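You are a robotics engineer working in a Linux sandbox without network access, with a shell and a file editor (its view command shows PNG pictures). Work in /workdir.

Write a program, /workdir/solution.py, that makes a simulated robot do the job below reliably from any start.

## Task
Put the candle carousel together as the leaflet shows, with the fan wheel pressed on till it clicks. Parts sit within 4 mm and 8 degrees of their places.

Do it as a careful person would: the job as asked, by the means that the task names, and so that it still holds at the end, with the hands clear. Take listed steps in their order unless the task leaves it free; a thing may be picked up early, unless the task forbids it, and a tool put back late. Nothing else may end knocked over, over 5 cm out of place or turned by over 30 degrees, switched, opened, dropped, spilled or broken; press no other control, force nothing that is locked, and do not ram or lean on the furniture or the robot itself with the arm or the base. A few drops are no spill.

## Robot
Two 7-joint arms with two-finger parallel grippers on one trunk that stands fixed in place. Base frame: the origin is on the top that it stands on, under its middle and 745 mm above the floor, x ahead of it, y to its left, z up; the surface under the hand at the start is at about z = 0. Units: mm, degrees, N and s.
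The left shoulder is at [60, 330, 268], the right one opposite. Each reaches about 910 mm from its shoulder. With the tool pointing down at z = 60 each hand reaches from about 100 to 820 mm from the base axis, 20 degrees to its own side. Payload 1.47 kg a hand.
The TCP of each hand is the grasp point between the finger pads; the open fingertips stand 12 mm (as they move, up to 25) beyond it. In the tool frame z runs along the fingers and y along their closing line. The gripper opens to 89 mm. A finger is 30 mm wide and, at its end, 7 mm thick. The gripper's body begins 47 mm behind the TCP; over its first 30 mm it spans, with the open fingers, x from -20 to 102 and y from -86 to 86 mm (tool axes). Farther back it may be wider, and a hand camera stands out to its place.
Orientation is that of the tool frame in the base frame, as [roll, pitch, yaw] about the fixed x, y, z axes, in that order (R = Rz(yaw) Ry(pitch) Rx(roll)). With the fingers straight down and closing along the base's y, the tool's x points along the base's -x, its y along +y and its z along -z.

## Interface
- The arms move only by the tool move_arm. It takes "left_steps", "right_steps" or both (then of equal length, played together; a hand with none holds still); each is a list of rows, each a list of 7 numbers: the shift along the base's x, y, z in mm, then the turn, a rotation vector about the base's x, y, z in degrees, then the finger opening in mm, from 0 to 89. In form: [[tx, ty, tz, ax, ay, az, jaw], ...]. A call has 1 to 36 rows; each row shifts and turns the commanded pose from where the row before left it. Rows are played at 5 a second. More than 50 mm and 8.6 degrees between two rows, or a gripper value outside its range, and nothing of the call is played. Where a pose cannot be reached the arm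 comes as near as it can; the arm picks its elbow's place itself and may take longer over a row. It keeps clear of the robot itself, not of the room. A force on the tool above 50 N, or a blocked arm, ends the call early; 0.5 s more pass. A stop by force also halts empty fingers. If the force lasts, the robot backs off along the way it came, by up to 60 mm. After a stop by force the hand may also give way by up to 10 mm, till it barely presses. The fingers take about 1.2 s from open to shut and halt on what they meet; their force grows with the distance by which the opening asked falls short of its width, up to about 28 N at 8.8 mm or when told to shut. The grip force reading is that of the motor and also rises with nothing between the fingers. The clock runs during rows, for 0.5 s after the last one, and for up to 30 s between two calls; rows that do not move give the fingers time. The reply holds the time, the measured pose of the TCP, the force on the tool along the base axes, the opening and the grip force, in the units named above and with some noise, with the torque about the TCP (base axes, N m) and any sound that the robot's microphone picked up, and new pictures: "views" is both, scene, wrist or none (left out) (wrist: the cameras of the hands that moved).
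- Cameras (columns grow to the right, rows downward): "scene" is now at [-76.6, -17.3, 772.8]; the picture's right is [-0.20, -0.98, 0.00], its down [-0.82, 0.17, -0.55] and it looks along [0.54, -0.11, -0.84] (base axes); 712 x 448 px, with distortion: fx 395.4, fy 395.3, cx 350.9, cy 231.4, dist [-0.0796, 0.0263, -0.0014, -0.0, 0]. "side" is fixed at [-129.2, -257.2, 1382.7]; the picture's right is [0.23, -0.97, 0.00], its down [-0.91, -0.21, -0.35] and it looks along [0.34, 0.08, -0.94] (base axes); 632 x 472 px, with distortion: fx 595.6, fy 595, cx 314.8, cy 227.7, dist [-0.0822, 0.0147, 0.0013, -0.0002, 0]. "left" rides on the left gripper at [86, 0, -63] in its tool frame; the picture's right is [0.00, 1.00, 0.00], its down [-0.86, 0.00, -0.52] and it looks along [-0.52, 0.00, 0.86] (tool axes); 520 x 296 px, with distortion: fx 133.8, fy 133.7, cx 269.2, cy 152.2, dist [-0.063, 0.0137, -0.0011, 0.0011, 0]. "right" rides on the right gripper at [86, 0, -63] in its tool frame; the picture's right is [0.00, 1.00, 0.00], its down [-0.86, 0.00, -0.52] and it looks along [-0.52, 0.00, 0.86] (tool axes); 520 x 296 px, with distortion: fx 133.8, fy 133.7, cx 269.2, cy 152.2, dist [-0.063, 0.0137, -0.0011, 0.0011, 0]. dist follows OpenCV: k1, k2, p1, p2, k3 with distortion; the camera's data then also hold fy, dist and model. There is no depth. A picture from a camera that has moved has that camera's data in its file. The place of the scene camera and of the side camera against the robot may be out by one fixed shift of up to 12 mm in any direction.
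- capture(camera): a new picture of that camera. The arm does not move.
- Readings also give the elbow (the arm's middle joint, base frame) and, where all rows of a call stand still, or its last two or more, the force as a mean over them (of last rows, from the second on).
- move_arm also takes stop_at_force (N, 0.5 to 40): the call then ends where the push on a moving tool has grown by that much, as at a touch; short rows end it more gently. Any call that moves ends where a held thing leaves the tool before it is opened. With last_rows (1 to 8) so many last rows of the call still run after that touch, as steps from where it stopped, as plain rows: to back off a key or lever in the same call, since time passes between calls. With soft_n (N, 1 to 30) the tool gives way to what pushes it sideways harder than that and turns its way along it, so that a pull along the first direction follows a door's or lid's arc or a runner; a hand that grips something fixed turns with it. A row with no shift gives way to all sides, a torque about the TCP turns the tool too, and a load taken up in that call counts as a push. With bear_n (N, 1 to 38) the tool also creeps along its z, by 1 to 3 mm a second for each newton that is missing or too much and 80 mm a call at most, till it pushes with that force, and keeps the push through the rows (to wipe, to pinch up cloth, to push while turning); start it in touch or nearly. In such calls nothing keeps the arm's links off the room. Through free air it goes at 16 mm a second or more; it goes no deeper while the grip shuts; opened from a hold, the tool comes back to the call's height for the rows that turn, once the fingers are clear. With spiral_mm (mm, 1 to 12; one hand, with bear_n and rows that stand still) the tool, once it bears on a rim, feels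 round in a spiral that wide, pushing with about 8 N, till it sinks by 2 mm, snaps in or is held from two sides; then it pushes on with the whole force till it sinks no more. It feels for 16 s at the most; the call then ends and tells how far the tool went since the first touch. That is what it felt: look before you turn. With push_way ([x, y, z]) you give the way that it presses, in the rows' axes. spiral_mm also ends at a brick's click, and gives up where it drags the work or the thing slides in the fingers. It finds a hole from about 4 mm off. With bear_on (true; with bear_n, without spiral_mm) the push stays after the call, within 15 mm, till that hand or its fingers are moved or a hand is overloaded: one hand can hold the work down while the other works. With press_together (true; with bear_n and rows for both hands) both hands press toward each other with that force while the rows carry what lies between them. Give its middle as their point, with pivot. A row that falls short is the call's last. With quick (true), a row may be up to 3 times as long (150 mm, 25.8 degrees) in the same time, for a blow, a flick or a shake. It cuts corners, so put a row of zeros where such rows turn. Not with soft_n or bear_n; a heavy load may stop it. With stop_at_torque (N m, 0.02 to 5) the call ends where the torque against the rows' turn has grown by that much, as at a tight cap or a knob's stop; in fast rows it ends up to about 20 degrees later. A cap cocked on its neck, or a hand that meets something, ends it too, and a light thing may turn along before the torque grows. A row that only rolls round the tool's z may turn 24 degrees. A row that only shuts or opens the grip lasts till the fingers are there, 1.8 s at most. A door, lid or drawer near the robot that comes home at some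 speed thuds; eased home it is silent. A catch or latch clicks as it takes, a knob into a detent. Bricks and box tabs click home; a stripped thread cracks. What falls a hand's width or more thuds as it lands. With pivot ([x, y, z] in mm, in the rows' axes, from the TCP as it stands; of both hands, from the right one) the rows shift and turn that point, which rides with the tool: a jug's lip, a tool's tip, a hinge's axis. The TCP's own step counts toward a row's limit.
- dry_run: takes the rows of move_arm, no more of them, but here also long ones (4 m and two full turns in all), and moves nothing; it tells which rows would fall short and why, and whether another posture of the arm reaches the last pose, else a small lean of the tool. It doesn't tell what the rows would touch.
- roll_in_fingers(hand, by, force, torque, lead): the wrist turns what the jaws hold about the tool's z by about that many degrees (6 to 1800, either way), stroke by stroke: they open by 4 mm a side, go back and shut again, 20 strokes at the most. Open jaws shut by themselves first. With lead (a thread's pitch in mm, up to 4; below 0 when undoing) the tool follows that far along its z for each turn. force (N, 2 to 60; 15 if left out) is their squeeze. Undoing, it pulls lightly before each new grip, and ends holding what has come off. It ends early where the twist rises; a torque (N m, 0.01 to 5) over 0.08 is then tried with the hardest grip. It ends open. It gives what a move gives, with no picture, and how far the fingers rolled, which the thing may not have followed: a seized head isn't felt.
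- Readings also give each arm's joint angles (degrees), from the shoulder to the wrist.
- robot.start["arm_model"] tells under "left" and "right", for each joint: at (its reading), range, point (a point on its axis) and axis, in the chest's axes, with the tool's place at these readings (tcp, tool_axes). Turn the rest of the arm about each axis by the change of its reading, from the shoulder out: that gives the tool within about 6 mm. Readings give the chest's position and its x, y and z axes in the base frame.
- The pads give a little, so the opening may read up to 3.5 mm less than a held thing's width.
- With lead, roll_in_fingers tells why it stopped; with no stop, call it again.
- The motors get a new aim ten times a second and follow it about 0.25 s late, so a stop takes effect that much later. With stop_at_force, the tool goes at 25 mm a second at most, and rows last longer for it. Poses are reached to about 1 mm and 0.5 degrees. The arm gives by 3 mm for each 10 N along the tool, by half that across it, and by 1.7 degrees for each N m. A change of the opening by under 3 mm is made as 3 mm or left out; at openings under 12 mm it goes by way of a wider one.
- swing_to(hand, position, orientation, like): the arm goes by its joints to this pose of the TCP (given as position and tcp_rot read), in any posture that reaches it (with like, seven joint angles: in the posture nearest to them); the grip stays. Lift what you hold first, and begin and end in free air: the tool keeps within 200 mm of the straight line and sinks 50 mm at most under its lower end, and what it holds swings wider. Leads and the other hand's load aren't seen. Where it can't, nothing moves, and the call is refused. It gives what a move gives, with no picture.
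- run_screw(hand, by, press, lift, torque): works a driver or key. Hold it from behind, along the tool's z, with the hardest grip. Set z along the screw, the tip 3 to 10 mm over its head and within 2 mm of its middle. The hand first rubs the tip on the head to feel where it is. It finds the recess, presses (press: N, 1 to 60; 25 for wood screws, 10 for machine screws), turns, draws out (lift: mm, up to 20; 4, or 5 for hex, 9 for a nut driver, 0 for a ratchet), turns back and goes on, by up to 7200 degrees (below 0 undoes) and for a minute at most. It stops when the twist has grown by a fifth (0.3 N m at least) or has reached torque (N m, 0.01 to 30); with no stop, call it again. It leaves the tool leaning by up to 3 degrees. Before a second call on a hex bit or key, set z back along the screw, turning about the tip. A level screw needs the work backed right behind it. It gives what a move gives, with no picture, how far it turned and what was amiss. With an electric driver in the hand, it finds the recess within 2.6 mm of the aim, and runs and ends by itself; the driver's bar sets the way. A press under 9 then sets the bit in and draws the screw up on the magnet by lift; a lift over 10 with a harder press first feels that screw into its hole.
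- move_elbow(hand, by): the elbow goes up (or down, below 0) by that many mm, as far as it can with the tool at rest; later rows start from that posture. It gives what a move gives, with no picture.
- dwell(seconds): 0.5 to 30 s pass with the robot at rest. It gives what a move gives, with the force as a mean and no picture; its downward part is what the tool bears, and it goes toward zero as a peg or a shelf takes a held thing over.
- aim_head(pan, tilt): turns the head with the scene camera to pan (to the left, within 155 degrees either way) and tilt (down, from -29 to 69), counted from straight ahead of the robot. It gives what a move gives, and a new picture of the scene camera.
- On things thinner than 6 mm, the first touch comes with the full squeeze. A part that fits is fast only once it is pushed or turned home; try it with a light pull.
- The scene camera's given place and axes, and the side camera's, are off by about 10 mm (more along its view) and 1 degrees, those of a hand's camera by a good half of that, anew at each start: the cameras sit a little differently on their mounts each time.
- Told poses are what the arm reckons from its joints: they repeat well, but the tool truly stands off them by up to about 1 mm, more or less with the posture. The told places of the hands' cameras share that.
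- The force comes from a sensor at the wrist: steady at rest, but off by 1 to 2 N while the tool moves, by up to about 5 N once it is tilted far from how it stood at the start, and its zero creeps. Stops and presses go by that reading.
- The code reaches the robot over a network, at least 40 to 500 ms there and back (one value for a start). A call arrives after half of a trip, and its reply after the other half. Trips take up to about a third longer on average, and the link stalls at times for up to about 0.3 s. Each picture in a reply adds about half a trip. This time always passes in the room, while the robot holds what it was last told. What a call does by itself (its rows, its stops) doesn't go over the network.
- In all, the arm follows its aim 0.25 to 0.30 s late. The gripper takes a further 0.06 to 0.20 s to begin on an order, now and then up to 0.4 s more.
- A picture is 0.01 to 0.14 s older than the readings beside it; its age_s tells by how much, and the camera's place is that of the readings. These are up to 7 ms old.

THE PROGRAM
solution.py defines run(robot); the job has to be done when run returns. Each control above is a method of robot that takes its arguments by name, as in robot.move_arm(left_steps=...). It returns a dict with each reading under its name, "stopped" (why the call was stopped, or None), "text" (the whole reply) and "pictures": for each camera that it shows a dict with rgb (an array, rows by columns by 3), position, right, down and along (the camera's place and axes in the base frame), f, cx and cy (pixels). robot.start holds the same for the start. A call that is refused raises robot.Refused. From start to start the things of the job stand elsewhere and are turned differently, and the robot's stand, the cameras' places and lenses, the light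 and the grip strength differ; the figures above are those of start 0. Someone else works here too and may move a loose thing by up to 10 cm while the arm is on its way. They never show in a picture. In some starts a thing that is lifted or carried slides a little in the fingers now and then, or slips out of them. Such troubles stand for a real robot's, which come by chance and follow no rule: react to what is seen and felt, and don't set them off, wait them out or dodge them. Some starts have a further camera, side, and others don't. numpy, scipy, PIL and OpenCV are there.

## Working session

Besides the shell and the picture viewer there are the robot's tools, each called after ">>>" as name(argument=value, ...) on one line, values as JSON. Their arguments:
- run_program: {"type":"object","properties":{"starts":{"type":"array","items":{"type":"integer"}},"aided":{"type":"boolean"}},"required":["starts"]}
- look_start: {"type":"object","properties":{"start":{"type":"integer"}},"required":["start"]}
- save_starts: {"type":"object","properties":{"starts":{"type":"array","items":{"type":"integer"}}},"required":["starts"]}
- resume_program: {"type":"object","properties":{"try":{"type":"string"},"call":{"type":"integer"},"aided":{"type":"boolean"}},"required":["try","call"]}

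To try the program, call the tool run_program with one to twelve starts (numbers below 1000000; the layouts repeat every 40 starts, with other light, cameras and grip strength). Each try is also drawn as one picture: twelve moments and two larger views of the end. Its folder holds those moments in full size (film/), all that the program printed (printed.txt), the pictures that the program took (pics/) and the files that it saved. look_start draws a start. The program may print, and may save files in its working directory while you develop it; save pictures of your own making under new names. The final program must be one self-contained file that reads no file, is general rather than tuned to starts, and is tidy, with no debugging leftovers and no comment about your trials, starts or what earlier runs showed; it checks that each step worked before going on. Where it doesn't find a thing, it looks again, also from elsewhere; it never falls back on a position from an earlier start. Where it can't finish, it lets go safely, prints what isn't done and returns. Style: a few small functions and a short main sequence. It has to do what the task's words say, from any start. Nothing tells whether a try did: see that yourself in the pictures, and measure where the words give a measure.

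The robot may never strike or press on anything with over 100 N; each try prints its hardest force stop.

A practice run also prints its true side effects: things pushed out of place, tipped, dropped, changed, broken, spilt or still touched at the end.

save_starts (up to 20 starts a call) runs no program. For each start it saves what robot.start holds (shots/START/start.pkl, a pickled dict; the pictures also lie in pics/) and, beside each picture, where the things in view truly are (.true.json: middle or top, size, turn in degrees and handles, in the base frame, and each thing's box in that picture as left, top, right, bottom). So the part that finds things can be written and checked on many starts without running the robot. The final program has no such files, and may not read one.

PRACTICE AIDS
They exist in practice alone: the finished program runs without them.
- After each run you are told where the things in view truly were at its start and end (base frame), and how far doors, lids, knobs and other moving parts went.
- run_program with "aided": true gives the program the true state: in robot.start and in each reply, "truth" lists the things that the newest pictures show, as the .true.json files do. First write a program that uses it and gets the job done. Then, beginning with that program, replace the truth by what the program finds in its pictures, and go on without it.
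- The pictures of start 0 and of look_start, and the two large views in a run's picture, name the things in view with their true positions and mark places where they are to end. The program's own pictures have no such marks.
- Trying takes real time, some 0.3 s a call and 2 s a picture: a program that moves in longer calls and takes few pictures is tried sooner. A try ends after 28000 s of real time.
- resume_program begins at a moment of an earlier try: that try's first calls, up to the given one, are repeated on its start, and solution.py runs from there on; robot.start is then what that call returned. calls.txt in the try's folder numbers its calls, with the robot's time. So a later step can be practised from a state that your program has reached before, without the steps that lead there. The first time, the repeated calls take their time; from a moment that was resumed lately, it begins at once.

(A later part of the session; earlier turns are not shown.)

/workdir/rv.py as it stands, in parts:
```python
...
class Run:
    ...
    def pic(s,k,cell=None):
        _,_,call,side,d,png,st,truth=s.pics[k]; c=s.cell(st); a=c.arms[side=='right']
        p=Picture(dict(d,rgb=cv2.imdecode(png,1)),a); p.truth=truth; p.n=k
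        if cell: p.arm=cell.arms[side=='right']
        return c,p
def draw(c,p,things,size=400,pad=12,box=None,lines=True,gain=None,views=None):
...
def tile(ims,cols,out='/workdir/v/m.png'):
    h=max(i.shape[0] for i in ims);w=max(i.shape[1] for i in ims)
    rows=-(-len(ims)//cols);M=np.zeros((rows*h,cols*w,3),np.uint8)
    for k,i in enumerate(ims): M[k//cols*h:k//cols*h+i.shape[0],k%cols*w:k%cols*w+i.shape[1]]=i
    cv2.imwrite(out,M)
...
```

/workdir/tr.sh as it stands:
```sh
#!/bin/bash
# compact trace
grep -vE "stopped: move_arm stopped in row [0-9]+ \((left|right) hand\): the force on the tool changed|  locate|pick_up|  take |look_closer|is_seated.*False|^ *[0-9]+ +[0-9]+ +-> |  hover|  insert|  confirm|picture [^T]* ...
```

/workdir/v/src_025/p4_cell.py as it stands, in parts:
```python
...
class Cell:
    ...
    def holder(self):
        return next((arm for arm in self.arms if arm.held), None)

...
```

>>> run_program(starts=[4,5,6,7,8,9,10,11], aided=true)

```text
start 4: the program ran to its end; ended at 2930 s after 1358 calls; force stops 0; side effects: none; picture: runs/025_start4/film.png
truly, at the start (base frame, mm): carousel base middle [356.0, -69.0, 9.0], turned -178.0 degrees; red turntable middle [470.0, 130.0, 87.0], turned -90.0 degrees; wooden fir middle [555.0, 284.0, 31.0], turned 128.0 degrees; wooden snowman middle [251.0, 173.0, 28.0], turned 91.0 degrees; wooden bell middle [516.0, 43.0, 25.0], turned -8.0 degrees; turned post middle [500.0, 225.0, 71.0], turned -90.0 degrees; red candle middle [368.0, 105.0, 41.0], turned -90.0 degrees; turned post middle [470.0, 280.0, 71.0], turned -90.0 degrees; red candle middle [368.0, 165.0, 41.0], turned -90.0 degrees; turned post middle [435.0, 225.0, 71.0], turned -90.0 degrees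; red candle middle [368.0, 225.0, 41.0], turned -90.0 degrees; green crown piece middle [347.0, -253.0, 31.0], turned -30.0 degrees; fan vane middle [251.0, -468.0, 11.0], turned 76.0 degrees; fan vane middle [344.0, -402.0, 29.0], turned 90.0 degrees; fan vane middle [225.0, -246.0, 9.0], turned 79.0 degrees; fan vane middle [377.0, -489.0, 9.0], turned 174.0 degrees
truly, at the end (base frame, mm): carousel base middle [356.0, -69.0, 9.0], turned -178.0 degrees; red turntable middle [356.0, -69.0, 84.0], turned -57.0 degrees; wooden fir middle [384.0, -82.0, 56.0], turned 101.0 degrees; wooden snowman middle [355.0, -38.0, 53.0], turned 8.0 degrees; wooden bell middle [330.0, -85.0, 49.0], turned -14.0 degrees; turned post middle [410.0, -34.0, 68.0], turned -43.0 degrees; red candle middle [285.0, -113.0, 41.0], turned 151.0 degrees; turned post middle [299.0, -39.0, 68.0], turned 103.0 degrees; red candle middle [353.0, 15.0, 41.0], turned -60.0 degrees; turned post middle [358.0, -132.0, 68.0], turned -175.0 degrees; red candle middle [429.0, -107.0, 41.0], turned -104.0 degrees; green crown piece middle [344.0, -62.0, 123.0], turned 62.0 degrees; fan vane middle [387.0, -8.0, 181.0], turned 63.0 degrees; fan vane middle [424.0, -65.0, 181.0], turned 3.0 degrees; fan vane middle [326.0, -129.0, 181.0], turned -117.0 degrees; fan vane middle [395.0, -125.0, 181.0], turned -55.0 degrees
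Trouble: the vane slipped out
Trouble: the fingers missed the vane: they stood at 36 mm
Trouble: the fingers missed the vane: they stood at 36 mm
Trouble: the fingers missed the vane: they stood at 36 mm
Trouble: the fingers missed the vane: they stood at 36 mm
Trouble: the fingers missed the vane: they stood at 36 mm
Trouble: the other hand cannot take the vane
Trouble: the other hand cannot take the vane
Trouble: the other hand cannot take the vane
Trouble: the vane does not go in
Trouble: the vane slipped out
Trouble: the finial does not go in
Trouble: the other hand cannot take the finial
Trouble: the other hand cannot take the finial
The carousel is complete.
calls 1358 pics 248 real 2006 cpu 218 built 19

start 5: the program ran to its end; ended at 744 s after 360 calls; force stops 0; side effects: none; picture: runs/025_start5/film.png
truly, at the start (base frame, mm): carousel base middle [318.0, -107.0, 9.0], turned -93.0 degrees; red turntable middle [189.0, 111.0, 77.0], turned -1.0 degrees; wooden fir middle [352.0, 296.0, 31.0], turned 152.0 degrees; wooden snowman middle [546.0, 249.0, 11.0], turned -58.0 degrees; wooden bell middle [401.0, 282.0, 25.0], turned -44.0 degrees; turned post middle [450.0, 175.0, 71.0], turned -90.0 degrees; red candle middle [318.0, 55.0, 41.0], turned -90.0 degrees; turned post middle [420.0, 230.0, 71.0], turned -90.0 degrees; red candle middle [318.0, 115.0, 41.0], turned -90.0 degrees; turned post middle [385.0, 175.0, 71.0], turned -90.0 degrees; red candle middle [318.0, 175.0, 41.0], turned -90.0 degrees; green crown piece middle [297.0, -303.0, 31.0], turned -30.0 degrees; fan vane middle [250.0, -452.0, 29.0], turned 90.0 degrees; fan vane middle [172.0, -451.0, 9.0], turned 76.0 degrees; fan vane middle [333.0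, -474.0, 30.0], turned -74.0 degrees; fan vane middle [228.0, -569.0, 9.0], turned -47.0 degrees
truly, at the end (base frame, mm): carousel base middle [317.0, -107.0, 9.0], turned -93.0 degrees; red turntable middle [317.0, -107.0, 84.0], turned 26.0 degrees; wooden fir middle [331.0, -135.0, 56.0], turned 1.0 degrees; wooden snowman middle [546.0, 249.0, 11.0], turned -58.0 degrees; wooden bell middle [401.0, 282.0, 25.0], turned -44.0 degrees; turned post middle [450.0, 175.0, 71.0], turned -90.0 degrees; red candle middle [318.0, 55.0, 41.0], turned -90.0 degrees; turned post middle [420.0, 230.0, 71.0], turned -90.0 degrees; red candle middle [318.0, 115.0, 41.0], turned -90.0 degrees; turned post middle [385.0, 175.0, 71.0], turned -90.0 degrees; red candle middle [318.0, 175.0, 41.0], turned -90.0 degrees; green crown piece middle [297.0, -303.0, 31.0], turned -30.0 degrees; fan vane middle [250.0, -452.0, 29.0], turned 90.0 degrees; fan vane middle [172.0, -451.0, 9.0], turned 76.0 degrees; fan vane middle [333.0, -474.0, 30.0], turned -74.0 degrees; fan vane middle [426.0, -452.0, 29.0], turned 90.0 degrees
Trouble: the fir does not go in
Trouble: no free way for the left hand
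Trouble: no free way for the left hand
Trouble: no free way for the left hand
Trouble: no free way for the left hand
Trouble: no free way for the left hand
Trouble: no free way for the left hand
Trouble: no free way for the left hand
Trouble: no free way for the left hand
Trouble: no free way for the left hand
Trouble: no free way for the left hand
Trouble: no free way for the left hand
Trouble: no free way for the left hand
Trouble: no free way for the left hand
Trouble: no free way for the left hand
Trouble: no free way for the left hand
Trouble: no free way for the left hand
Trouble: no free way for the left hand
Trouble: no free way for the left hand
Trouble: no free way for the right hand
Trouble: no free way for the left hand
Not done: snowman, bell, post, crown, candle, wheel, vane, finial
calls 360 pics 46 real 625 cpu 69 built 2

start 6: the program ran to its end; ended at 2025 s after 945 calls; force stops 0; side effects: none; picture: runs/025_start6/film.png
truly, at the start (base frame, mm): carousel base middle [299.0, -57.0, 9.0], turned 87.0 degrees; red turntable middle [470.0, 130.0, 87.0], turned -90.0 degrees; wooden fir middle [451.0, 42.0, 31.0], turned 45.0 degrees; wooden snowman middle [247.0, 179.0, 28.0], turned -49.0 degrees; wooden bell middle [453.0, 376.0, 25.0], turned -31.0 degrees; turned post middle [500.0, 225.0, 71.0], turned -90.0 degrees; red candle middle [368.0, 105.0, 41.0], turned -90.0 degrees; turned post middle [470.0, 280.0, 71.0], turned -90.0 degrees; red candle middle [368.0, 165.0, 41.0], turned -90.0 degrees; turned post middle [435.0, 225.0, 71.0], turned -90.0 degrees; red candle middle [368.0, 225.0, 41.0], turned -90.0 degrees; green crown piece middle [347.0, -253.0, 31.0], turned -30.0 degrees; fan vane middle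 [452.0, -515.0, 9.0], turned 174.0 degrees; fan vane middle [213.0, -441.0, 9.0], turned 108.0 degrees; fan vane middle [388.0, -402.0, 29.0], turned 90.0 degrees; fan vane middle [432.0, -402.0, 29.0], turned 90.0 degrees
truly, at the end (base frame, mm): carousel base middle [299.0, -57.0, 9.0], turned 87.0 degrees; red turntable middle [299.0, -57.0, 84.0], turned -154.0 degrees; wooden fir middle [330.0, -60.0, 56.0], turned 167.0 degrees; wooden snowman middle [286.0, -30.0, 53.0], turned -117.0 degrees; wooden bell middle [282.0, -83.0, 49.0], turned -143.0 degrees; turned post middle [328.0, -115.0, 68.0], turned -115.0 degrees; red candle middle [382.0, -62.0, 41.0], turned -156.0 degrees; turned post middle [334.0, -4.0, 68.0], turned -87.0 degrees; red candle middle [261.0, 17.0, 41.0], turned -36.0 degrees; turned post middle [235.0, -54.0, 68.0], turned 137.0 degrees; red candle middle [253.0, -127.0, 41.0], turned 166.0 degrees; green crown piece middle [285.0, -57.0, 123.0], turned 87.0 degrees; fan vane middle [360.0, -27.0, 181.0], turned 27.0 degrees; fan vane middle [243.0, -20.0, 181.0], turned 146.0 degrees; fan vane middle [295.0, -125.0, 181.0], turned -94.0 degrees; fan vane middle [239.0, -87.0, 181.0], turned -154.0 degrees
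Trouble: the fingers missed the vane: they stood at 13 mm
Trouble: the fingers missed the vane: they stood at 13 mm
Trouble: the fingers missed the vane: they stood at 13 mm
Trouble: the left hand was held up: None
The carousel is complete.
calls 945 pics 197 real 1354 cpu 156 built 19

start 7: the program ran to its end; ended at 1827 s after 931 calls; force stops 0; side effects: none; picture: runs/025_start7/film.png
truly, at the start (base frame, mm): carousel base middle [298.0, -98.0, 9.0], turned -91.0 degrees; red turntable middle [420.0, 80.0, 87.0], turned -90.0 degrees; wooden fir middle [164.0, 2.0, 31.0], turned -103.0 degrees; wooden snowman middle [212.0, 111.0, 28.0], turned 31.0 degrees; wooden bell middle [403.0, 307.0, 25.0], turned 178.0 degrees; turned post middle [450.0, 175.0, 71.0], turned -90.0 degrees; red candle middle [318.0, 55.0, 41.0], turned -90.0 degrees; turned post middle [420.0, 230.0, 71.0], turned -90.0 degrees; red candle middle [318.0, 115.0, 41.0], turned -90.0 degrees; turned post middle [385.0, 175.0, 71.0], turned -90.0 degrees; red candle middle [318.0, 175.0, 41.0], turned -90.0 degrees; green crown piece middle [285.0, -302.0, 31.0], turned -30.0 degrees; fan vane middle [176.0, -534.0, 11.0], turned -15.0 degrees; fan vane middle [310.0, -579.0, 9.0], turned -74.0 degrees; fan vane middle [326.0, -452.0, 29.0], turned 90.0 degrees; fan vane middle [559.0, -437.0, 9.0], turned 44.0 degrees
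truly, at the end (base frame, mm): carousel base middle [298.0, -98.0, 9.0], turned -91.0 degrees; red turntable middle [298.0, -98.0, 84.0], turned -91.0 degrees; wooden fir middle [313.0, -125.0, 56.0], turned -85.0 degrees; wooden snowman middle [314.0, -72.0, 53.0], turned -146.0 degrees; wooden bell middle [268.0, -97.0, 49.0], turned -29.0 degrees; turned post middle [362.0, -99.0, 68.0], turned -96.0 degrees; red candle middle [338.0, -171.0, 41.0], turned -103.0 degrees; turned post middle [267.0, -42.0, 68.0], turned 15.0 degrees; red candle middle [215.0, -97.0, 41.0], turned 131.0 degrees; turned post middle [265.0, -153.0, 68.0], turned 139.0 degrees; red candle middle [341.0, -27.0, 41.0], turned 27.0 degrees; green crown piece middle [312.0, -99.0, 123.0], turned -91.0 degrees; fan vane middle [239.0, -130.0, 181.0], turned -152.0 degrees; fan vane middle [300.0, -30.0, 181.0], turned 89.0 degrees; fan vane middle [298.0, -166.0, 181.0], turned -91.0 degrees; fan vane middle [240.0, -63.0, 181.0], turned 149.0 degrees
Trouble: the vane slipped out
Trouble: the fingers missed the vane: they stood at 14 mm
Trouble: the left hand was held up: None
Trouble: the vane slipped out
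The carousel is complete.
calls 931 pics 189 real 1290 cpu 140 built 19

start 8: the program ran to its end; ended at 2397 s after 1232 calls; force stops 0; side effects: none; picture: runs/025_start8/film.png
truly, at the start (base frame, mm): carousel base middle [295.0, -110.0, 9.0], turned -90.0 degrees; red turntable middle [404.0, 85.0, 87.0], turned -90.0 degrees; wooden fir middle [426.0, -36.0, 31.0], turned 95.0 degrees; wooden snowman middle [243.0, 310.0, 28.0], turned -110.0 degrees; wooden bell middle [329.0, 302.0, 25.0], turned 163.0 degrees; turned post middle [433.0, 180.0, 71.0], turned -90.0 degrees; red candle middle [302.0, 60.0, 41.0], turned -90.0 degrees; turned post middle [403.0, 235.0, 71.0], turned -90.0 degrees; red candle middle [302.0, 120.0, 41.0], turned -90.0 degrees; turned post middle [368.0, 180.0, 71.0], turned -90.0 degrees; red candle middle [301.0, 180.0, 41.0], turned -90.0 degrees; green crown piece middle [267.0, -290.0, 31.0], turned -31.0 degrees; fan vane middle [346.0, -578.0, 9.0], turned -113.0 degrees; fan vane middle [306.0, -439.0, 29.0], turned 89.0 degrees; fan vane middle [350.0, -440.0, 29.0], turned 89.0 degrees; fan vane middle [408.0, -470.0, 29.0], turned 90.0 degrees
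truly, at the end (base frame, mm): carousel base middle [295.0, -110.0, 9.0], turned -90.0 degrees; red turntable middle [295.0, -110.0, 84.0], turned -93.0 degrees; wooden fir middle [309.0, -138.0, 56.0], turned 161.0 degrees; wooden snowman middle [312.0, -85.0, 53.0], turned 171.0 degrees; wooden bell middle [265.0, -108.0, 49.0], turned -32.0 degrees; turned post middle [263.0, -166.0, 68.0], turned -140.0 degrees; red candle middle [337.0, -182.0, 41.0], turned -85.0 degrees; turned post middle [359.0, -110.0, 68.0], turned -152.0 degrees; red candle middle [337.0, -38.0, 41.0], turned -88.0 degrees; turned post middle [263.0, -55.0, 68.0], turned 78.0 degrees; red candle middle [212.0, -110.0, 41.0], turned 141.0 degrees; green crown piece middle [309.0, -111.0, 123.0], turned -90.0 degrees; fan vane middle [355.0, -144.0, 181.0], turned -30.0 degrees; fan vane middle [354.0, -77.0, 181.0], turned 30.0 degrees; fan vane middle [296.0, -178.0, 181.0], turned -90.0 degrees; fan vane middle [237.0, -76.0, 181.0], turned 150.0 degrees
Trouble: the snowman slipped out
Trouble: there is no room to grip the vane
Trouble: the other hand cannot take the vane
Trouble: the other hand cannot take the vane
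Trouble: the other hand cannot take the vane
Trouble: the vane is not where it was
The carousel is complete.
calls 1232 pics 233 real 1720 cpu 191 built 19

start 9: the program ran to its end; ended at 2427 s after 1330 calls; force stops 0; side effects: none; picture: runs/025_start9/film.png
truly, at the start (base frame, mm): carousel base middle [281.0, -63.0, 9.0], turned -94.0 degrees; red turntable middle [525.0, 260.0, 80.0], turned -166.0 degrees; wooden fir middle [202.0, 345.0, 31.0], turned -77.0 degrees; wooden snowman middle [143.0, 133.0, 28.0], turned 92.0 degrees; wooden bell middle [124.0, 176.0, 25.0], turned 86.0 degrees; turned post middle [400.0, 225.0, 71.0], turned -90.0 degrees; red candle middle [268.0, 105.0, 41.0], turned -90.0 degrees; turned post middle [370.0, 280.0, 71.0], turned -90.0 degrees; red candle middle [268.0, 165.0, 41.0], turned -90.0 degrees; turned post middle [335.0, 225.0, 71.0], turned -90.0 degrees; red candle middle [268.0, 225.0, 41.0], turned -90.0 degrees; green crown piece middle [247.0, -253.0, 31.0], turned -30.0 degrees; fan vane middle [200.0, -402.0, 29.0], turned 90.0 degrees; fan vane middle [129.0, -459.0, 9.0], turned 79.0 degrees; fan vane middle [288.0, -402.0, 29.0], turned 90.0 degrees; fan vane middle [285.0, -528.0, 9.0], turned -118.0 degrees
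truly, at the end (base frame, mm): carousel base middle [281.0, -62.0, 9.0], turned -94.0 degrees; red turntable middle [281.0, -62.0, 84.0], turned 148.0 degrees; wooden fir middle [295.0, -89.0, 56.0], turned -137.0 degrees; wooden snowman middle [297.0, -36.0, 53.0], turned 111.0 degrees; wooden bell middle [250.0, -61.0, 49.0], turned -152.0 degrees; turned post middle [344.0, -67.0, 68.0], turned -88.0 degrees; red candle middle [328.0, 7.0, 41.0], turned -100.0 degrees; turned post middle [245.0, -114.0, 68.0], turned 156.0 degrees; red candle middle [197.0, -55.0, 41.0], turned 128.0 degrees; turned post middle [253.0, -4.0, 68.0], turned 14.0 degrees; red candle middle [317.0, -137.0, 41.0], turned -106.0 degrees; green crown piece middle [275.0, -49.0, 123.0], turned 26.0 degrees; fan vane middle [219.0, -90.0, 181.0], turned -155.0 degrees; fan vane middle [343.0, -33.0, 181.0], turned 25.0 degrees; fan vane middle [225.0, -23.0, 181.0], turned 145.0 degrees; fan vane middle [287.0, 6.0, 181.0], turned 85.0 degrees
Trouble: the fir does not go in
Trouble: the fir does not go in
Trouble: the fir does not go in
Trouble: the right hand was held up: None
Trouble: the left hand was held up: None
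Trouble: the left hand was held up: None
Trouble: the fingers missed the vane: they stood at 14 mm
Trouble: the left hand was held up: None
The carousel is complete.
calls 1330 pics 212 real 1766 cpu 145 built 19

start 10: the program ran to its end; ended at 1756 s after 860 calls; force stops 0; side effects: none; picture: runs/025_start10/film.png
truly, at the start (base frame, mm): carousel base middle [345.0, -60.0, 9.0], turned -90.0 degrees; red turntable middle [470.0, 130.0, 87.0], turned -90.0 degrees; wooden fir middle [212.0, -64.0, 31.0], turned -88.0 degrees; wooden snowman middle [258.0, 267.0, 28.0], turned -46.0 degrees; wooden bell middle [394.0, 351.0, 25.0], turned 22.0 degrees; turned post middle [500.0, 225.0, 71.0], turned -90.0 degrees; red candle middle [368.0, 105.0, 41.0], turned -90.0 degrees; turned post middle [470.0, 280.0, 71.0], turned -90.0 degrees; red candle middle [368.0, 165.0, 41.0], turned -90.0 degrees; turned post middle [435.0, 225.0, 71.0], turned -90.0 degrees; red candle middle [368.0, 225.0, 41.0], turned -90.0 degrees; green crown piece middle [347.0, -253.0, 31.0], turned -30.0 degrees; fan vane middle [300.0, -402.0, 29.0], turned 90.0 degrees; fan vane middle [344.0, -402.0, 29.0], turned 90.0 degrees; fan vane middle [258.0, -493.0, 9.0], turned 165.0 degrees; fan vane middle [434.0, -429.0, 17.0], turned -8.0 degrees
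truly, at the end (base frame, mm): carousel base middle [345.0, -60.0, 9.0], turned -90.0 degrees; red turntable middle [345.0, -60.0, 84.0], turned -87.0 degrees; wooden fir middle [362.0, -86.0, 56.0], turned -49.0 degrees; wooden snowman middle [359.0, -33.0, 53.0], turned 12.0 degrees; wooden bell middle [315.0, -62.0, 49.0], turned -171.0 degrees; turned post middle [409.0, -60.0, 68.0], turned -87.0 degrees; red candle middle [262.0, -60.0, 41.0], turned 141.0 degrees; turned post middle [313.0, -5.0, 68.0], turned 4.0 degrees; red candle middle [387.0, 12.0, 41.0], turned -83.0 degrees; turned post middle [313.0, -116.0, 68.0], turned 151.0 degrees; red candle middle [387.0, -132.0, 41.0], turned -95.0 degrees; green crown piece middle [338.0, -48.0, 123.0], turned 30.0 degrees; fan vane middle [345.0, -128.0, 181.0], turned -91.0 degrees; fan vane middle [287.0, -94.0, 181.0], turned -150.0 degrees; fan vane middle [346.0, 7.0, 181.0], turned 90.0 degrees; fan vane middle [434.0, -429.0, 17.0], turned -8.0 degrees
Trouble: the fingers missed the vane: they stood at 0 mm
Trouble: there is no room to grip the vane
Trouble: the vane slipped out
Trouble: there is no room to grip the vane
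Trouble: the left hand did not get to its place
Trouble: there is no room to grip the vane
Trouble: there is no room to grip the vane
Trouble: there is no room to grip the vane
Trouble: there is no room to grip the vane
Trouble: there is no room to grip the vane
Trouble: there is no room to grip the vane
Trouble: there is no room to grip the vane
Trouble: there is no room to grip the vane
Trouble: there is no room to grip the vane
Trouble: there is no room to grip the vane
Trouble: there is no room to grip the vane
Trouble: there is no room to grip the vane
Trouble: there is no room to grip the vane
Trouble: there is no room to grip the vane
Trouble: there is no room to grip the vane
Trouble: there is no room to grip the vane
Trouble: there is no room to grip the vane
Trouble: there is no room to grip the vane
Not done: vane, finial
calls 860 pics 198 real 1237 cpu 169 built 17

start 11: the program ran to its end; ended at 1671 s after 919 calls; force stops 0; side effects: none; picture: runs/025_start11/film.png
truly, at the start (base frame, mm): carousel base middle [295.0, -110.0, 9.0], turned -90.0 degrees; red turntable middle [420.0, 80.0, 87.0], turned -90.0 degrees; wooden fir middle [243.0, -6.0, 18.0], turned -121.0 degrees; wooden snowman middle [177.0, 41.0, 28.0], turned -2.0 degrees; wooden bell middle [419.0, 315.0, 25.0], turned 126.0 degrees; turned post middle [450.0, 175.0, 71.0], turned -90.0 degrees; red candle middle [318.0, 55.0, 41.0], turned -90.0 degrees; turned post middle [420.0, 230.0, 71.0], turned -90.0 degrees; red candle middle [318.0, 115.0, 41.0], turned -90.0 degrees; turned post middle [385.0, 175.0, 71.0], turned -90.0 degrees; red candle middle [318.0, 175.0, 41.0], turned -90.0 degrees; green crown piece middle [297.0, -303.0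, 31.0], turned -30.0 degrees; fan vane middle [409.0, -576.0, 9.0], turned -116.0 degrees; fan vane middle [294.0, -452.0, 29.0], turned 90.0 degrees; fan vane middle [202.0, -529.0, 9.0], turned -55.0 degrees; fan vane middle [382.0, -452.0, 29.0], turned 90.0 degrees
truly, at the end (base frame, mm): carousel base middle [295.0, -110.0, 9.0], turned -90.0 degrees; red turntable middle [295.0, -110.0, 84.0], turned -92.0 degrees; wooden fir middle [310.0, -137.0, 56.0], turned 91.0 degrees; wooden snowman middle [311.0, -84.0, 53.0], turned -23.0 degrees; wooden bell middle [264.0, -109.0, 49.0], turned -62.0 degrees; turned post middle [263.0, -166.0, 68.0], turned -142.0 degrees; red candle middle [212.0, -110.0, 41.0], turned 144.0 degrees; turned post middle [359.0, -110.0, 68.0], turned -149.0 degrees; red candle middle [336.0, -38.0, 41.0], turned -90.0 degrees; turned post middle [263.0, -55.0, 68.0], turned 88.0 degrees; red candle middle [336.0, -182.0, 41.0], turned -113.0 degrees; green crown piece middle [309.0, -110.0, 123.0], turned -90.0 degrees; fan vane middle [354.0, -76.0, 181.0], turned 31.0 degrees; fan vane middle [296.0, -178.0, 181.0], turned -89.0 degrees; fan vane middle [355.0, -144.0, 181.0], turned -30.0 degrees; fan vane middle [237.0, -145.0, 181.0], turned -150.0 degrees
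Trouble: the left hand was held up: None
The carousel is complete.
calls 919 pics 170 real 1141 cpu 124 built 19
```

```bash
cd /workdir && ./tr.sh 025_start5 | sed -n '1,200p' | grep -v "fit calibrate" | head -110
```

```text
 0 0 survey 
 33 41 find_furniture base -> base[318.9 -108.8 0. 0. 0. -2.5] s0.42
 33 41 calibrate L base[318.9 -108.8 0. 0. 0. -2.5] s0.42
 51 69 calibrate R base[318.9 -108.8 0. 0. 0. -2.5] s0.42
 70 98 find_furniture rack -> rack[359.5 -497.7 0. 0. 0. 0.1] s0.31
 70 102 find_furniture tray -> tray[351. 140.7 0. 0. 0. 0.1] s0.45
 70 113 find_furniture leaflet -> leaflet[494.1 -109.4 0. 0. 0. 0.2] s0.43
 70 113 find_parts 
 70 212 find leaflet-> vane[426.1 -498.9 17.8 -1.9 0.8 90.1] s0.97 fir[353.1 297. 0.1 0.9 -1.2 79.9] s0.95 post[451.2 175.5 8.4 0.3 0.1 5.6] s0.89 fin
 70 212 mount turntable
 78 229 seen turntable[220.9 111.5 4.1 -12.3 19.3 146.5] s0.63
 78 230 plan -> cost 1.4 w8 tip[0. -5.8 109. ] z[0. 0.3 0.9] lean 3 R
 84 236 fit take [-0.7 0.8 0.1 0. 0. 0.3] 0.60
 87 239 hold R w8.0 [-0.7 0.8 0. -41. 0. -112.5] TRUTH [-0.5 0.2 0.4] tilt 23/23
 93 248 watchers R L
 94 249 picture 24 R TRUTH [-0.2 1. 0. ] tilt 0/0
 95 250 picture 25 L TRUTH [-0.2 1. 0. ] tilt 0/0
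 95 250 carousel by base [-1.3 0.8 0.3]
 95 250 fit register [-0. 0.1 0. 0. 0. 0. ] 0.65
 95 250 fit register [0.2 0. 0. 0. 0. 0. ] 0.53
 95 251 hold R w8.0 [-1.2 0.4 0. 0.1 0.6 0.3] TRUTH [1. 0.6 0. ] tilt 0/1
 95 251 measure_held R -> 0.58
 97 255 lower -> 0.58
 101 258 carousel by base [-0. 0.1 0.2]
 101 259 seen turntable[317.4 -107.2 5. 0. 0. -62.4] s0.55
 101 259 SEATED
 101 259 mount fir
 111 267 seen fir[353.3 296.5 0.4 0. 0. 80.4] s0.85
 111 268 plan -> cost 1.5 w22 tip[1.6 0. 20.8] z[-0.3 0. 0.9] lean 20 L
 116 272 fit take [0.1 0.2 0. 0. 0. 0. ] 0.59
 119 275 hold L w21.7 [0.2 0. 0.1 3.9 0. 10.9] TRUTH [-0.9 -1. 0.8] tilt 1/0
 126 287 watchers L R
 127 288 picture 31 L TRUTH [-0.9 0.5 0.5] tilt 0/0
 128 289 picture 32 R TRUTH [-0.9 0.5 0.5] tilt 0/0
 128 289 carousel by turntable [0.4 1.5 0.2]
 128 289 fit register [0.4 0.7 0. 0. 0. 0. ] 0.61
 128 289 fit register [-0.2 0.4 0. 0. 0. 0. ] 0.51
 128 289 measure_held L -> 0.14
 131 295 lower-> 6.69
 134 298 picture 33 L TRUTH [-0.7 0.4 0.6] tilt 1/0
 135 299 picture 34 R TRUTH [-0.7 0.4 0.6] tilt 1/0
 135 299 carousel by turntable [0.3 0.4 0.2]
 135 299 fit register [0.4 0.6 0. 0. 0. 0. ] 0.66
 135 299 fit register [-0.2 0.4 0. 0. 0. 0. ] 0.53
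 135 299 measure_held L -> 0.14
 138 304 lower-> 6.54
 142 311 lower-> 6.62
 146 316 lower-> 6.59
 150 321 lower-> 6.67
 154 327 lower-> 6.55
 158 332 lower-> 6.63
 162 338 lower-> 6.55
 165 339 picture 35 L TRUTH [-1.7 0.8 0.9] tilt 4/0
 166 341 picture 36 R TRUTH [-0.8 0.3 0.6] tilt 4/0
 166 341 carousel by turntable [0.2 0.2 0.3]
 166 341 fit register [0.3 0.6 0. 0. 0. 0. ] 0.65
 166 341 fit register [-0.3 0.5 0. 0. 0. 0. ] 0.53
 166 341 measure_held L -> 0.09
 169 347 lower-> 6.63
 173 351 lower-> 6.83
 177 356 lower-> 6.66
 181 363 lower-> 6.93
 185 368 lower-> 6.78
 189 374 lower-> 6.43
 193 380 lower-> 6.40
 197 386 lower-> 6.45
 201 391 lower-> 6.45
 205 397 lower-> 6.68
 208 400 lower-> 7.31
 213 405 lower-> 6.82
 217 411 lower-> 6.66
 221 416 lower-> 6.72
 225 421 lower-> 6.52
 229 427 lower-> 6.16
 233 433 lower-> 6.46
 237 438 lower-> 6.32
 241 444 lower-> 6.17
 244 447 picture 37 L TRUTH [-1. -1.3 0.6] tilt 7/0
 245 448 picture 38 R TRUTH [-1. -1.3 0.6] tilt 7/0
 245 449 carousel by turntable [-0.2 0.1 -2. ]
 245 449 fit register [0.3 0.9 0. 0. 0. 0. ] 0.61
 245 449 fit register [-0.3 0.3 0. 0. 0. 0. ] 0.55
 245 449 measure_held L -> 0.10
 245 449 !! insert the fir does not go in
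 245 449 !! mount the fir does not go in
 245 449 mount fir
 253 461 watchers L R
 254 462 picture 39 L TRUTH [-1.2 0.6 0.4] tilt 7/0
 255 463 picture 40 R TRUTH [-1.2 0.6 0.4] tilt 7/0
 255 464 carousel by turntable [0.2 0.1 0.3]
 255 464 fit register [0.2 0.7 0. 0. 0. 0. ] 0.58
 255 464 fit register [-0.6 0.6 0. 0. 0. 0. ] 0.55
 255 464 hold L w21.7 [-1.4 -1.1 1.4 0.1 0.1 0. ] TRUTH [0.2 0.6 -1. ] tilt 7/0
 255 464 measure_held L -> 0.28
 258 469 lower-> 5.65
 261 471 picture 41 L TRUTH [0.8 0.4 0.8] tilt 7/0
 262 472 picture 42 R TRUTH [0.8 0.4 0.8] tilt 7/0
 262 473 carousel by turntable [-0.4 0. 0.7]
 262 473 fit register [0.3 0.6 0. 0. 0. 0. ] 0.58
 262 473 fit register [-0.3 0.5 0. 0. 0. 0. ] 0.56
 262 473 hold L w21.7 [-0.6 0. 0. 0.1 0. 0. ] TRUTH [1.4 0.5 0.9] tilt 7/0
 262 473 measure_held L -> 0.32
 265 478 lower-> 5.76
 269 484 lower-> 5.27
 273 489 lower-> 5.75
 277 495 lower-> 5.96
 281 500 lower-> 5.88
 285 506 lower-> 5.70
 289 512 lower-> 5.50
 292 514 picture 43 L TRUTH [0.8 0.2 0.7] tilt 7/0
```

```bash
cd /workdir && cat rv.py sim.py fake.py st.py
```

```text
# offline view of a development run
from fake import *
_src=open('/workdir/src/x_dev.py').read(); exec(_src[_src.index('def snap'):_src.index('class Proxy')])
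class Run:
    def __init__(s,name):
        s.name=name; s.n=int(name.split('start')[1]); s.pics={}; s.states=[]; f=open(f'/workdir/runs/{name}/data.pkl','rb')
        try:
            while 1:
                r=pickle.load(f)
                if r[0]=='pic': s.pics[r[1]]=r
                else: s.states.append(r)
        except (EOFError,pickle.UnpicklingError): pass
        s.robot=Fake(s.n%40)
    def cell(s,st): c=Cell(s.robot); restore(c,st); return c
    def state(s,call,name=None): return s.cell([r for r in s.states if r[2]==call and name in(None,r[1])][0][4])
    def pic(s,k,cell=None):
        _,_,call,side,d,png,st,truth=s.pics[k]; c=s.cell(st); a=c.arms[side=='right']
        p=Picture(dict(d,rgb=cv2.imdecode(png,1)),a); p.truth=truth; p.n=k
        if cell: p.arm=cell.arms[side=='right']
        return c,p
def draw(c,p,things,size=400,pad=12,box=None,lines=True,gain=None,views=None):
    px=np.concatenate([p.project(placed(t.pose,t.shape.corners))[0] for t in things]) if box is None else np.array(box)
    lo=np.maximum(px.min(0)-pad,0).astype(int); hi=np.minimum(px.max(0)+pad,p.size).astype(int)
    if (hi-lo).min()<5: return np.zeros((10,10,3),np.uint8)
    sc=size/(hi-lo).max(); im=p.rgb[lo[1]:hi[1],lo[0]:hi[0],::-1].astype(float); gain=gain or 235/np.percentile(im,99.5)
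    im=cv2.resize((255*(im*gain/255).clip(0,1)**.8).astype(np.uint8),None,fx=sc,fy=sc,interpolation=cv2.INTER_CUBIC)
    for t in things if lines else ():
        own=[x for x in c.things()+[a.held for a in c.arms if a.held] if x.kind==t.kind and apart(x.pose,t.pose)<15]
        o=c.views([p],t if t in own or not own else own[0])[0].outline(t.shape,t.pose)
        if o is None: continue
        for uv in o[1]: cv2.circle(im,tuple(((uv-lo+.5)*sc-.5).round().astype(int).tolist()),0 if sc<4.5 else 1,(255,255,0),-1)
    im=im[::-1,::-1].copy(); cv2.putText(im,str(p.n),(3,14),0,.5,(255,255,255)); return im
def tile(ims,cols,out='/workdir/v/m.png'):
    h=max(i.shape[0] for i in ims);w=max(i.shape[1] for i in ims)
    rows=-(-len(ims)//cols);M=np.zeros((rows*h,cols*w,3),np.uint8)
    for k,i in enumerate(ims): M[k//cols*h:k//cols*h+i.shape[0],k%cols*w:k%cols*w+i.shape[1]]=i
    cv2.imwrite(out,M)
def plan_view(c,extra=(),scale=.55,arms=True):
    im=np.full((int(900*scale),int(1500*scale),3),255,np.uint8)
    def px(P): return np.c_[(750-P[:,1])*scale,(800-P[:,0])*scale].astype(int)
    def dots(P,col):
        q=px(P); ok=(q>=0).all(1)&(q[:,0]<im.shape[1])&(q[:,1]<im.shape[0]); im[q[ok,1],q[ok,0]]=col
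    cv2.rectangle(im,tuple(px(c.high[None])[0].tolist()),tuple(px(c.low[None])[0].tolist()),(0,0,0))
    for t in c.fixed: dots(t.points(),(170,170,170))
    for t in c.built: dots(t.points(),(0,150,0))
    for t in c.loose: dots(t.points(),(0,0,255))
    for a in c.arms if arms else (): dots(a.body(),(255,100,0))
    for P in extra: dots(P,(255,0,255))
    return im
# planner-only simulation: teleporting robot, perfect vision
from rv import *
import rv, fake, io, contextlib
G=fake.__dict__
class Tele(Kin):
    width=10
    def put(s,side,q,w=None):
        a=s.arms[side]; T=a.chain(q[None])[0][0]; s.calls+=1
        s.st.update({side+'_position':T[:3,3],side+'_tcp_rot':Rotation.from_matrix(T[:3,:3]).as_euler('xyz',degrees=True),side+'_joint angles':q,'stopped':None})
        if w is not None and w!=s.jaws.get(side): s.st[side+'_gripper_width']=w if w else Tele.width; s.jaws[side]=w
        a.read(s.st); return dict(s.st)
    jaws={}
    def move_arm(s,**k):
        side='left' if 'left_steps' in k else 'right'; a=s.arms[side]; T=a.tool; q=a.joints; rows=np.array(k[side+'_steps'])
        T2=functools.reduce(nudged,rows[:,:6],T); st=step_between(T,T2); n=int(max(length(st[:3])/80,length(st[3:])/25))+1
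        for i in range(1,n+1): q=a.follow(nudged(T,st*i/n)[None],q[None],4)[0][0] if length(st)>1e-3 else q
        s.put(side,q,rows[-1,6]); s.st[side+'_position']=T2[:3,3]; s.st[side+'_tcp_rot']=Rotation.from_matrix(T2[:3,:3]).as_euler('xyz',degrees=True)
        if apart(a.tool,T2)>6: return dict(s.st,stopped='short %.0f'%apart(a.tool,T2))
        a.read(s.st); return dict(s.st)
Arm.picture=lambda a: None
Cell.views=lambda *a,**k: []
G['fit']=lambda shape,where,*a,**k:(where,1.)
for n in('track','register','measure_held'): G[n]=lambda *a:1
G['examine']=lambda kind,where,views: Thing(kind,where,.9)
G['levelled']=lambda p,v:p
def lower(arm,seat,depth): arm.glide(seat@arm.grip.tool); return 0
G['lower']=lower
LOG=[]; CPU=collections.Counter()
def wrap(n,f=None):
    g=G[n]
    def w(*a,**k):
        t=time.process_time()
        if f: f(*a)
        try: return g(*a,**k)
        finally: CPU[n]+=time.process_time()-t
    G[n]=w
def _take(cell,arm,part,ch): Tele.width=ch.grip.width; LOG.append('%s w%.0f x%.0f c%.1f l%.0f'%(arm.side[0],ch.grip.width,placed(ch.grip.tool,np.array([[0,0,tip_reach(ch.grip.width)]]))[0,0],ch.cost,angle((ch.frame@ch.grip.tool)[:3,2],-UP)))
wrap('take',_take); wrap('put_down',lambda *a:LOG.append('PUT')); wrap('hand_over',lambda *a:LOG.append('>'))
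for n in('plan_pick','route','meetings','hover','close_ups','watchers'): wrap(n)
def tele_cell(R,st):
    rb=Tele(R.n%40); rb.jaws={}; c=Cell(rb); restore(c,st)
    for a in c.arms:
        a.held=None; a.jaw=89; rb.arms[a.side].wall=a.wall; a.read(rb.put(a.side,c.parking(a)[1],89))
    return c
def one(c,step,part,tries=5):
    c.loose=[t for t in c.loose if t.kind!=part.kind]+[part]; LOG.clear(); n=len(c.built); troubles=0
    for k in range(tries):
        try: G['mount'](c,step); ok=True
        except Trouble as e: LOG.append('['+str(e)+']'); ok=False
        for a in c.arms: a.setbacks=[] if ok else a.setbacks+[a.goal]
        if len(c.built)>n: return True
        troubles=troubles+1 if c.holder() else 0
        if troubles>2: attempt(G['put_down'],c,c.holder())
    return False
def rest_pose(kind,roll,pitch,xy,yaw):
    sh=SHAPES[kind]; T=turn('z',yaw)@turn('y',pitch)@turn('x',roll); T[:2,3]=xy-placed(T,sh.middle[None])[0,:2]
    return raised(T,-placed(T,sh.corners)[:,2].min())
def scatter(c,kind,roll,pitch,rng,gap=1.5,far=1e9):
    tree=cKDTree(np.concatenate([t.points() for t in c.fixed+c.built]))
    while 1:
        T=rest_pose(kind,roll,pitch,rng.uniform((110,c.low[1]+70),(c.high[0]-70,c.high[1]-70)),rng.uniform(0,360)); P=placed(T,SHAPES[kind].skin); d=tree.query(P)[0].min()
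        m=P.mean(0)
        if gap<d<far and not any((abs(local(t.pose,m[None])[0]-t.shape.middle)[:2]<np.ptp(t.shape.corners,axis=0)[:2]/2).all() for t in c.fixed[1:]+c.built[:1]) and length(m[:2]-(60,330*np.sign(m[1])))>110: return Thing(kind,T),d
def cell_before(R,step,rng):
    sts=[r for r in R.states if r[1]=='mount']
    cs=[r for r in sts if sum(t[0]==step.kind for t in r[4]['built'])<len(step.seats) and all(sum(t[0]==s.kind for t in r[4]['built'])==len(s.seats) for s in STEPS[:[s.kind for s in STEPS].index(step.kind)])]
    return tele_cell(R,cs[rng.integers(len(cs))][4]) if cs else None
def scatter(c,kind,roll,pitch,rng,gap=1.5,far=1e9,box=None):
    tree=cKDTree(np.concatenate([t.points() for t in c.things()]))
    for _ in range(3000):
        T=rest_pose(kind,roll,pitch,rng.uniform(*(box or ((110,c.low[1]+70),(c.high[0]-70,c.high[1]-70)))),rng.uniform(0,360)); P=placed(T,SHAPES[kind].skin); d=tree.query(P)[0].min()
        m=P.mean(0)
        if gap<d<far and not any((abs(local(t.pose,m[None])[0]-t.shape.middle)[:2]<np.ptp(t.shape.corners,axis=0)[:2]/2).all() for t in c.fixed[1:]+c.built[:1]) and length(m[:2]-(60,330*np.sign(m[1])))>140: return Thing(kind,T),d
def trial(s,k,roll,pitch,rng,tries=5,**kw):
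    R=RUNS.setdefault(s,None) or Run(f'021_start{s}'); RUNS[s]=R; step=STEPS[k]; c=cell_before(R,step,rng)
    if not c: return
    c.loose=[t for t in c.loose if t.kind!=step.kind]
    part,d=scatter(c,step.kind,roll,pitch,rng,**kw); t=time.process_time(); m=part.middle()
    with contextlib.redirect_stdout(io.StringIO()): ok=one(c,step,part,tries)
    print(s,step.kind,roll,m[:2].round(),'d%.0f'%d,ok,'%.0fs'%(time.process_time()-t),' '.join(LOG).replace('there is ','').replace('the ',''),flush=True)
RUNS={}
# offline planning helpers
import pickle,time,sys,os
exec(''.join(open('/workdir/src/'+f).read() for f in sorted(os.listdir('/workdir/src')) if f[0]=='p'))
np.set_printoptions(suppress=True,precision=1,linewidth=170)
def ypr(T): return np.r_[T[:3,3],Rotation.from_matrix(T[:3,:3]).as_euler('xyz',degrees=True)]
def tilt(T): return np.degrees(np.arccos(np.clip(T[2,2],-1,1)))
class Fake:
    class Refused(Exception): pass
    def __init__(s,n): s.start=pickle.load(open(f'/workdir/shots/{n}/start.pkl','rb'))
def fake_cell(n):
    things,table=pickle.load(open(f'/workdir/v/th{n}.pkl','rb')); c=Cell(Fake(n)); things=[Thing(t.kind,t.pose,t.sure) for t in things]
    c.table=table; c.set_walls(*table.max(0)[:2],table[:,1].min())
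    c.fixed=[t for t in things if t.kind in('robot','rack','tray','leaflet','stand')]; c.built=[t for t in things if t.kind=='base']; c.loose=[t for t in things if t.kind in KIT]
    return c
def gdesc(g):
    z=g.tool[:3,2]; tip=placed(g.tool,np.array([[0,0,tip_reach(g.width)]]))[0]
    return 'c%.1f w%.0f tip%s z%s x%s'%(g.cost,g.width,tip.round().astype(int),z.round(1),g.tool[:3,0].round(1))
class Kin(Fake):
    """teleporting robot"""
    def __init__(s,n):
        super().__init__(n); s.st=dict(s.start); s.arms={k:Arm(s,k) for k in('left','right')}; s.calls=0; s.arms['left'].wall=2000; s.arms['right'].wall=-2000
    def put(s,side,q,w=None):
        a=s.arms[side]; T=a.chain(q[None])[0][0]; s.calls+=1
        s.st.update({side+'_position':T[:3,3],side+'_tcp_rot':Rotation.from_matrix(T[:3,:3]).as_euler('xyz',degrees=True),side+'_joint angles':q,'stopped':None})
        if w is not None: s.st[side+'_gripper_width']=w
        a.read(s.st); return dict(s.st)
    def move_arm(s,**k):
        side='left' if 'left_steps' in k else 'right'; a=s.arms[side]; T=a.tool; q=a.joints
        for r in k[side+'_steps']: T=nudged(T,np.array(r[:6])); q=a.follow(T[None],q[None],4)[0][0]
        return s.put(side,q,r[6])
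    def swing_to(s,hand,position,orientation,like): return s.put(hand,np.array(like))
import re,sys,glob,collections
res=collections.defaultdict(list); conf=collections.defaultdict(list)
for d in sorted(glob.glob(f'/workdir/runs/{sys.argv[1]}_*')):
    L=open(d+'/trace.txt').read().split('\n'); cur=None
    for l in L:
        m=re.search(r' insert [LR]( [LR])? (\w+)',l)
        if m: cur=[]; res[m[2]].append((d.split('start')[1],bool(m[1]),cur)); kind=m[2]
        if ' lower ' in l and '->' in l: cur.append(float(l.split()[-1]))
        if ' confirm ' in l and '!!' not in l: conf[kind].append('?')
        if 'is_seated' in l and l.startswith(l[:10]+'    ') and conf[kind] and conf[kind][-1]=='?': conf[kind][-1]=re.search(r's(\d\.\d\d)',l)[1][1:]+l.split()[-1][0]
for k,v in res.items():
    print(k,'pecks',' '.join(str(len(c))+('' if two else '*') for n,two,c in v),'| h',min(c[-1] for _,_,c in v if c),max(c[-1] for _,_,c in v if c)); print('    ',' '.join(conf[k]))
```

```bash
cd /workdir && ./tr.sh 025_start5 | sed -n '110,175p' | grep -v "fit register" | cut -c1-140; cat > t.py <<'E'
from rv import *
R=Run('025_start5'); ims=[]
for k in (29,30,31,32,33,34,37,38):
    c,p=R.pic(k); a=c.holder()
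    f=a.held if a else min([t for t in c.loose if t.kind=='fir'],key=lambda t:0)
    ims.append(draw(c,p,[f],size=380,pad=16))
tile(ims,4)
E
OMP_NUM_THREADS=1 python t.py
```

```text
 277 495 lower-> 5.96
 281 500 lower-> 5.88
 285 506 lower-> 5.70
 289 512 lower-> 5.50
 292 514 picture 43 L TRUTH [0.8 0.2 0.7] tilt 7/0
 293 515 picture 44 R TRUTH [0.8 0.2 0.7] tilt 7/0
 293 516 carousel by turntable [0. 0. 2.]
 293 516 hold L w21.7 [0.1 0.2 0.4 0.1 0.1 0. ] TRUTH [0.7 0.4 0.3] tilt 7/0
 293 516 measure_held L -> 0.32
 296 521 lower-> 5.94
 300 526 lower-> 6.00
 304 532 lower-> 6.10
 308 537 lower-> 6.11
 312 543 lower-> 6.44
 317 548 lower-> 5.94
 321 553 lower-> 5.69
 325 558 lower-> 5.52
 329 564 lower-> 6.03
 333 569 lower-> 6.22
 337 575 lower-> 6.41
 341 581 lower-> 6.36
 345 588 lower-> 6.11
 349 593 lower-> 6.12
 353 598 lower-> 5.91
 356 602 lower-> -1.17
 360 606 carousel by turntable [-0.5 0.5 0.7]
 360 606 seen fir[331.2 -133.8 24.4 0. 0. -76.7] s0.53
 360 606 SEATED
 360 606 mount snowman
 360 606 !! travel no free way for the right hand
 360 606 !! travel no free way for the right hand
 360 607 !! travel no free way for the left hand
 360 607 !! travel no free way for the left hand
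 360 607 !! close_ups no free way for the left hand
 360 607 !! locate no free way for the left hand
 360 607 !! mount no free way for the left hand
 360 607 mount snowman
 360 607 !! travel no free way for the right hand
 360 607 !! travel no free way for the right hand
 360 608 !! travel no free way for the left hand
 360 608 !! travel no free way for the left hand
 360 608 !! close_ups no free way for the left hand
 360 608 !! locate no free way for the left hand
 360 608 !! mount no free way for the left hand
 360 608 mount snowman
 360 608 !! travel no free way for the right hand
 360 608 !! travel no free way for the right hand
 360 609 !! travel no free way for the left hand
 360 609 !! travel no free way for the left hand
 360 609 !! close_ups no free way for the left hand
 360 609 !! locate no free way for the left hand
 360 609 !! mount no free way for the left hand
 360 609 mount snowman
 360 609 !! travel no free way for the right hand
 360 609 !! travel no free way for the right hand
 360 609 !! travel no free way for the left hand
 360 609 !! travel no free way for the left hand
 360 609 !! close_ups no free way for the left hand
 360 609 !! locate no free way for the left hand
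 360 609 !! mount no free way for the left hand
 360 609 mount snowman
 360 610 !! travel no free way for the right hand
 360 610 !! travel no free way for the right hand
 360 611 !! travel no free way for the left hand
```

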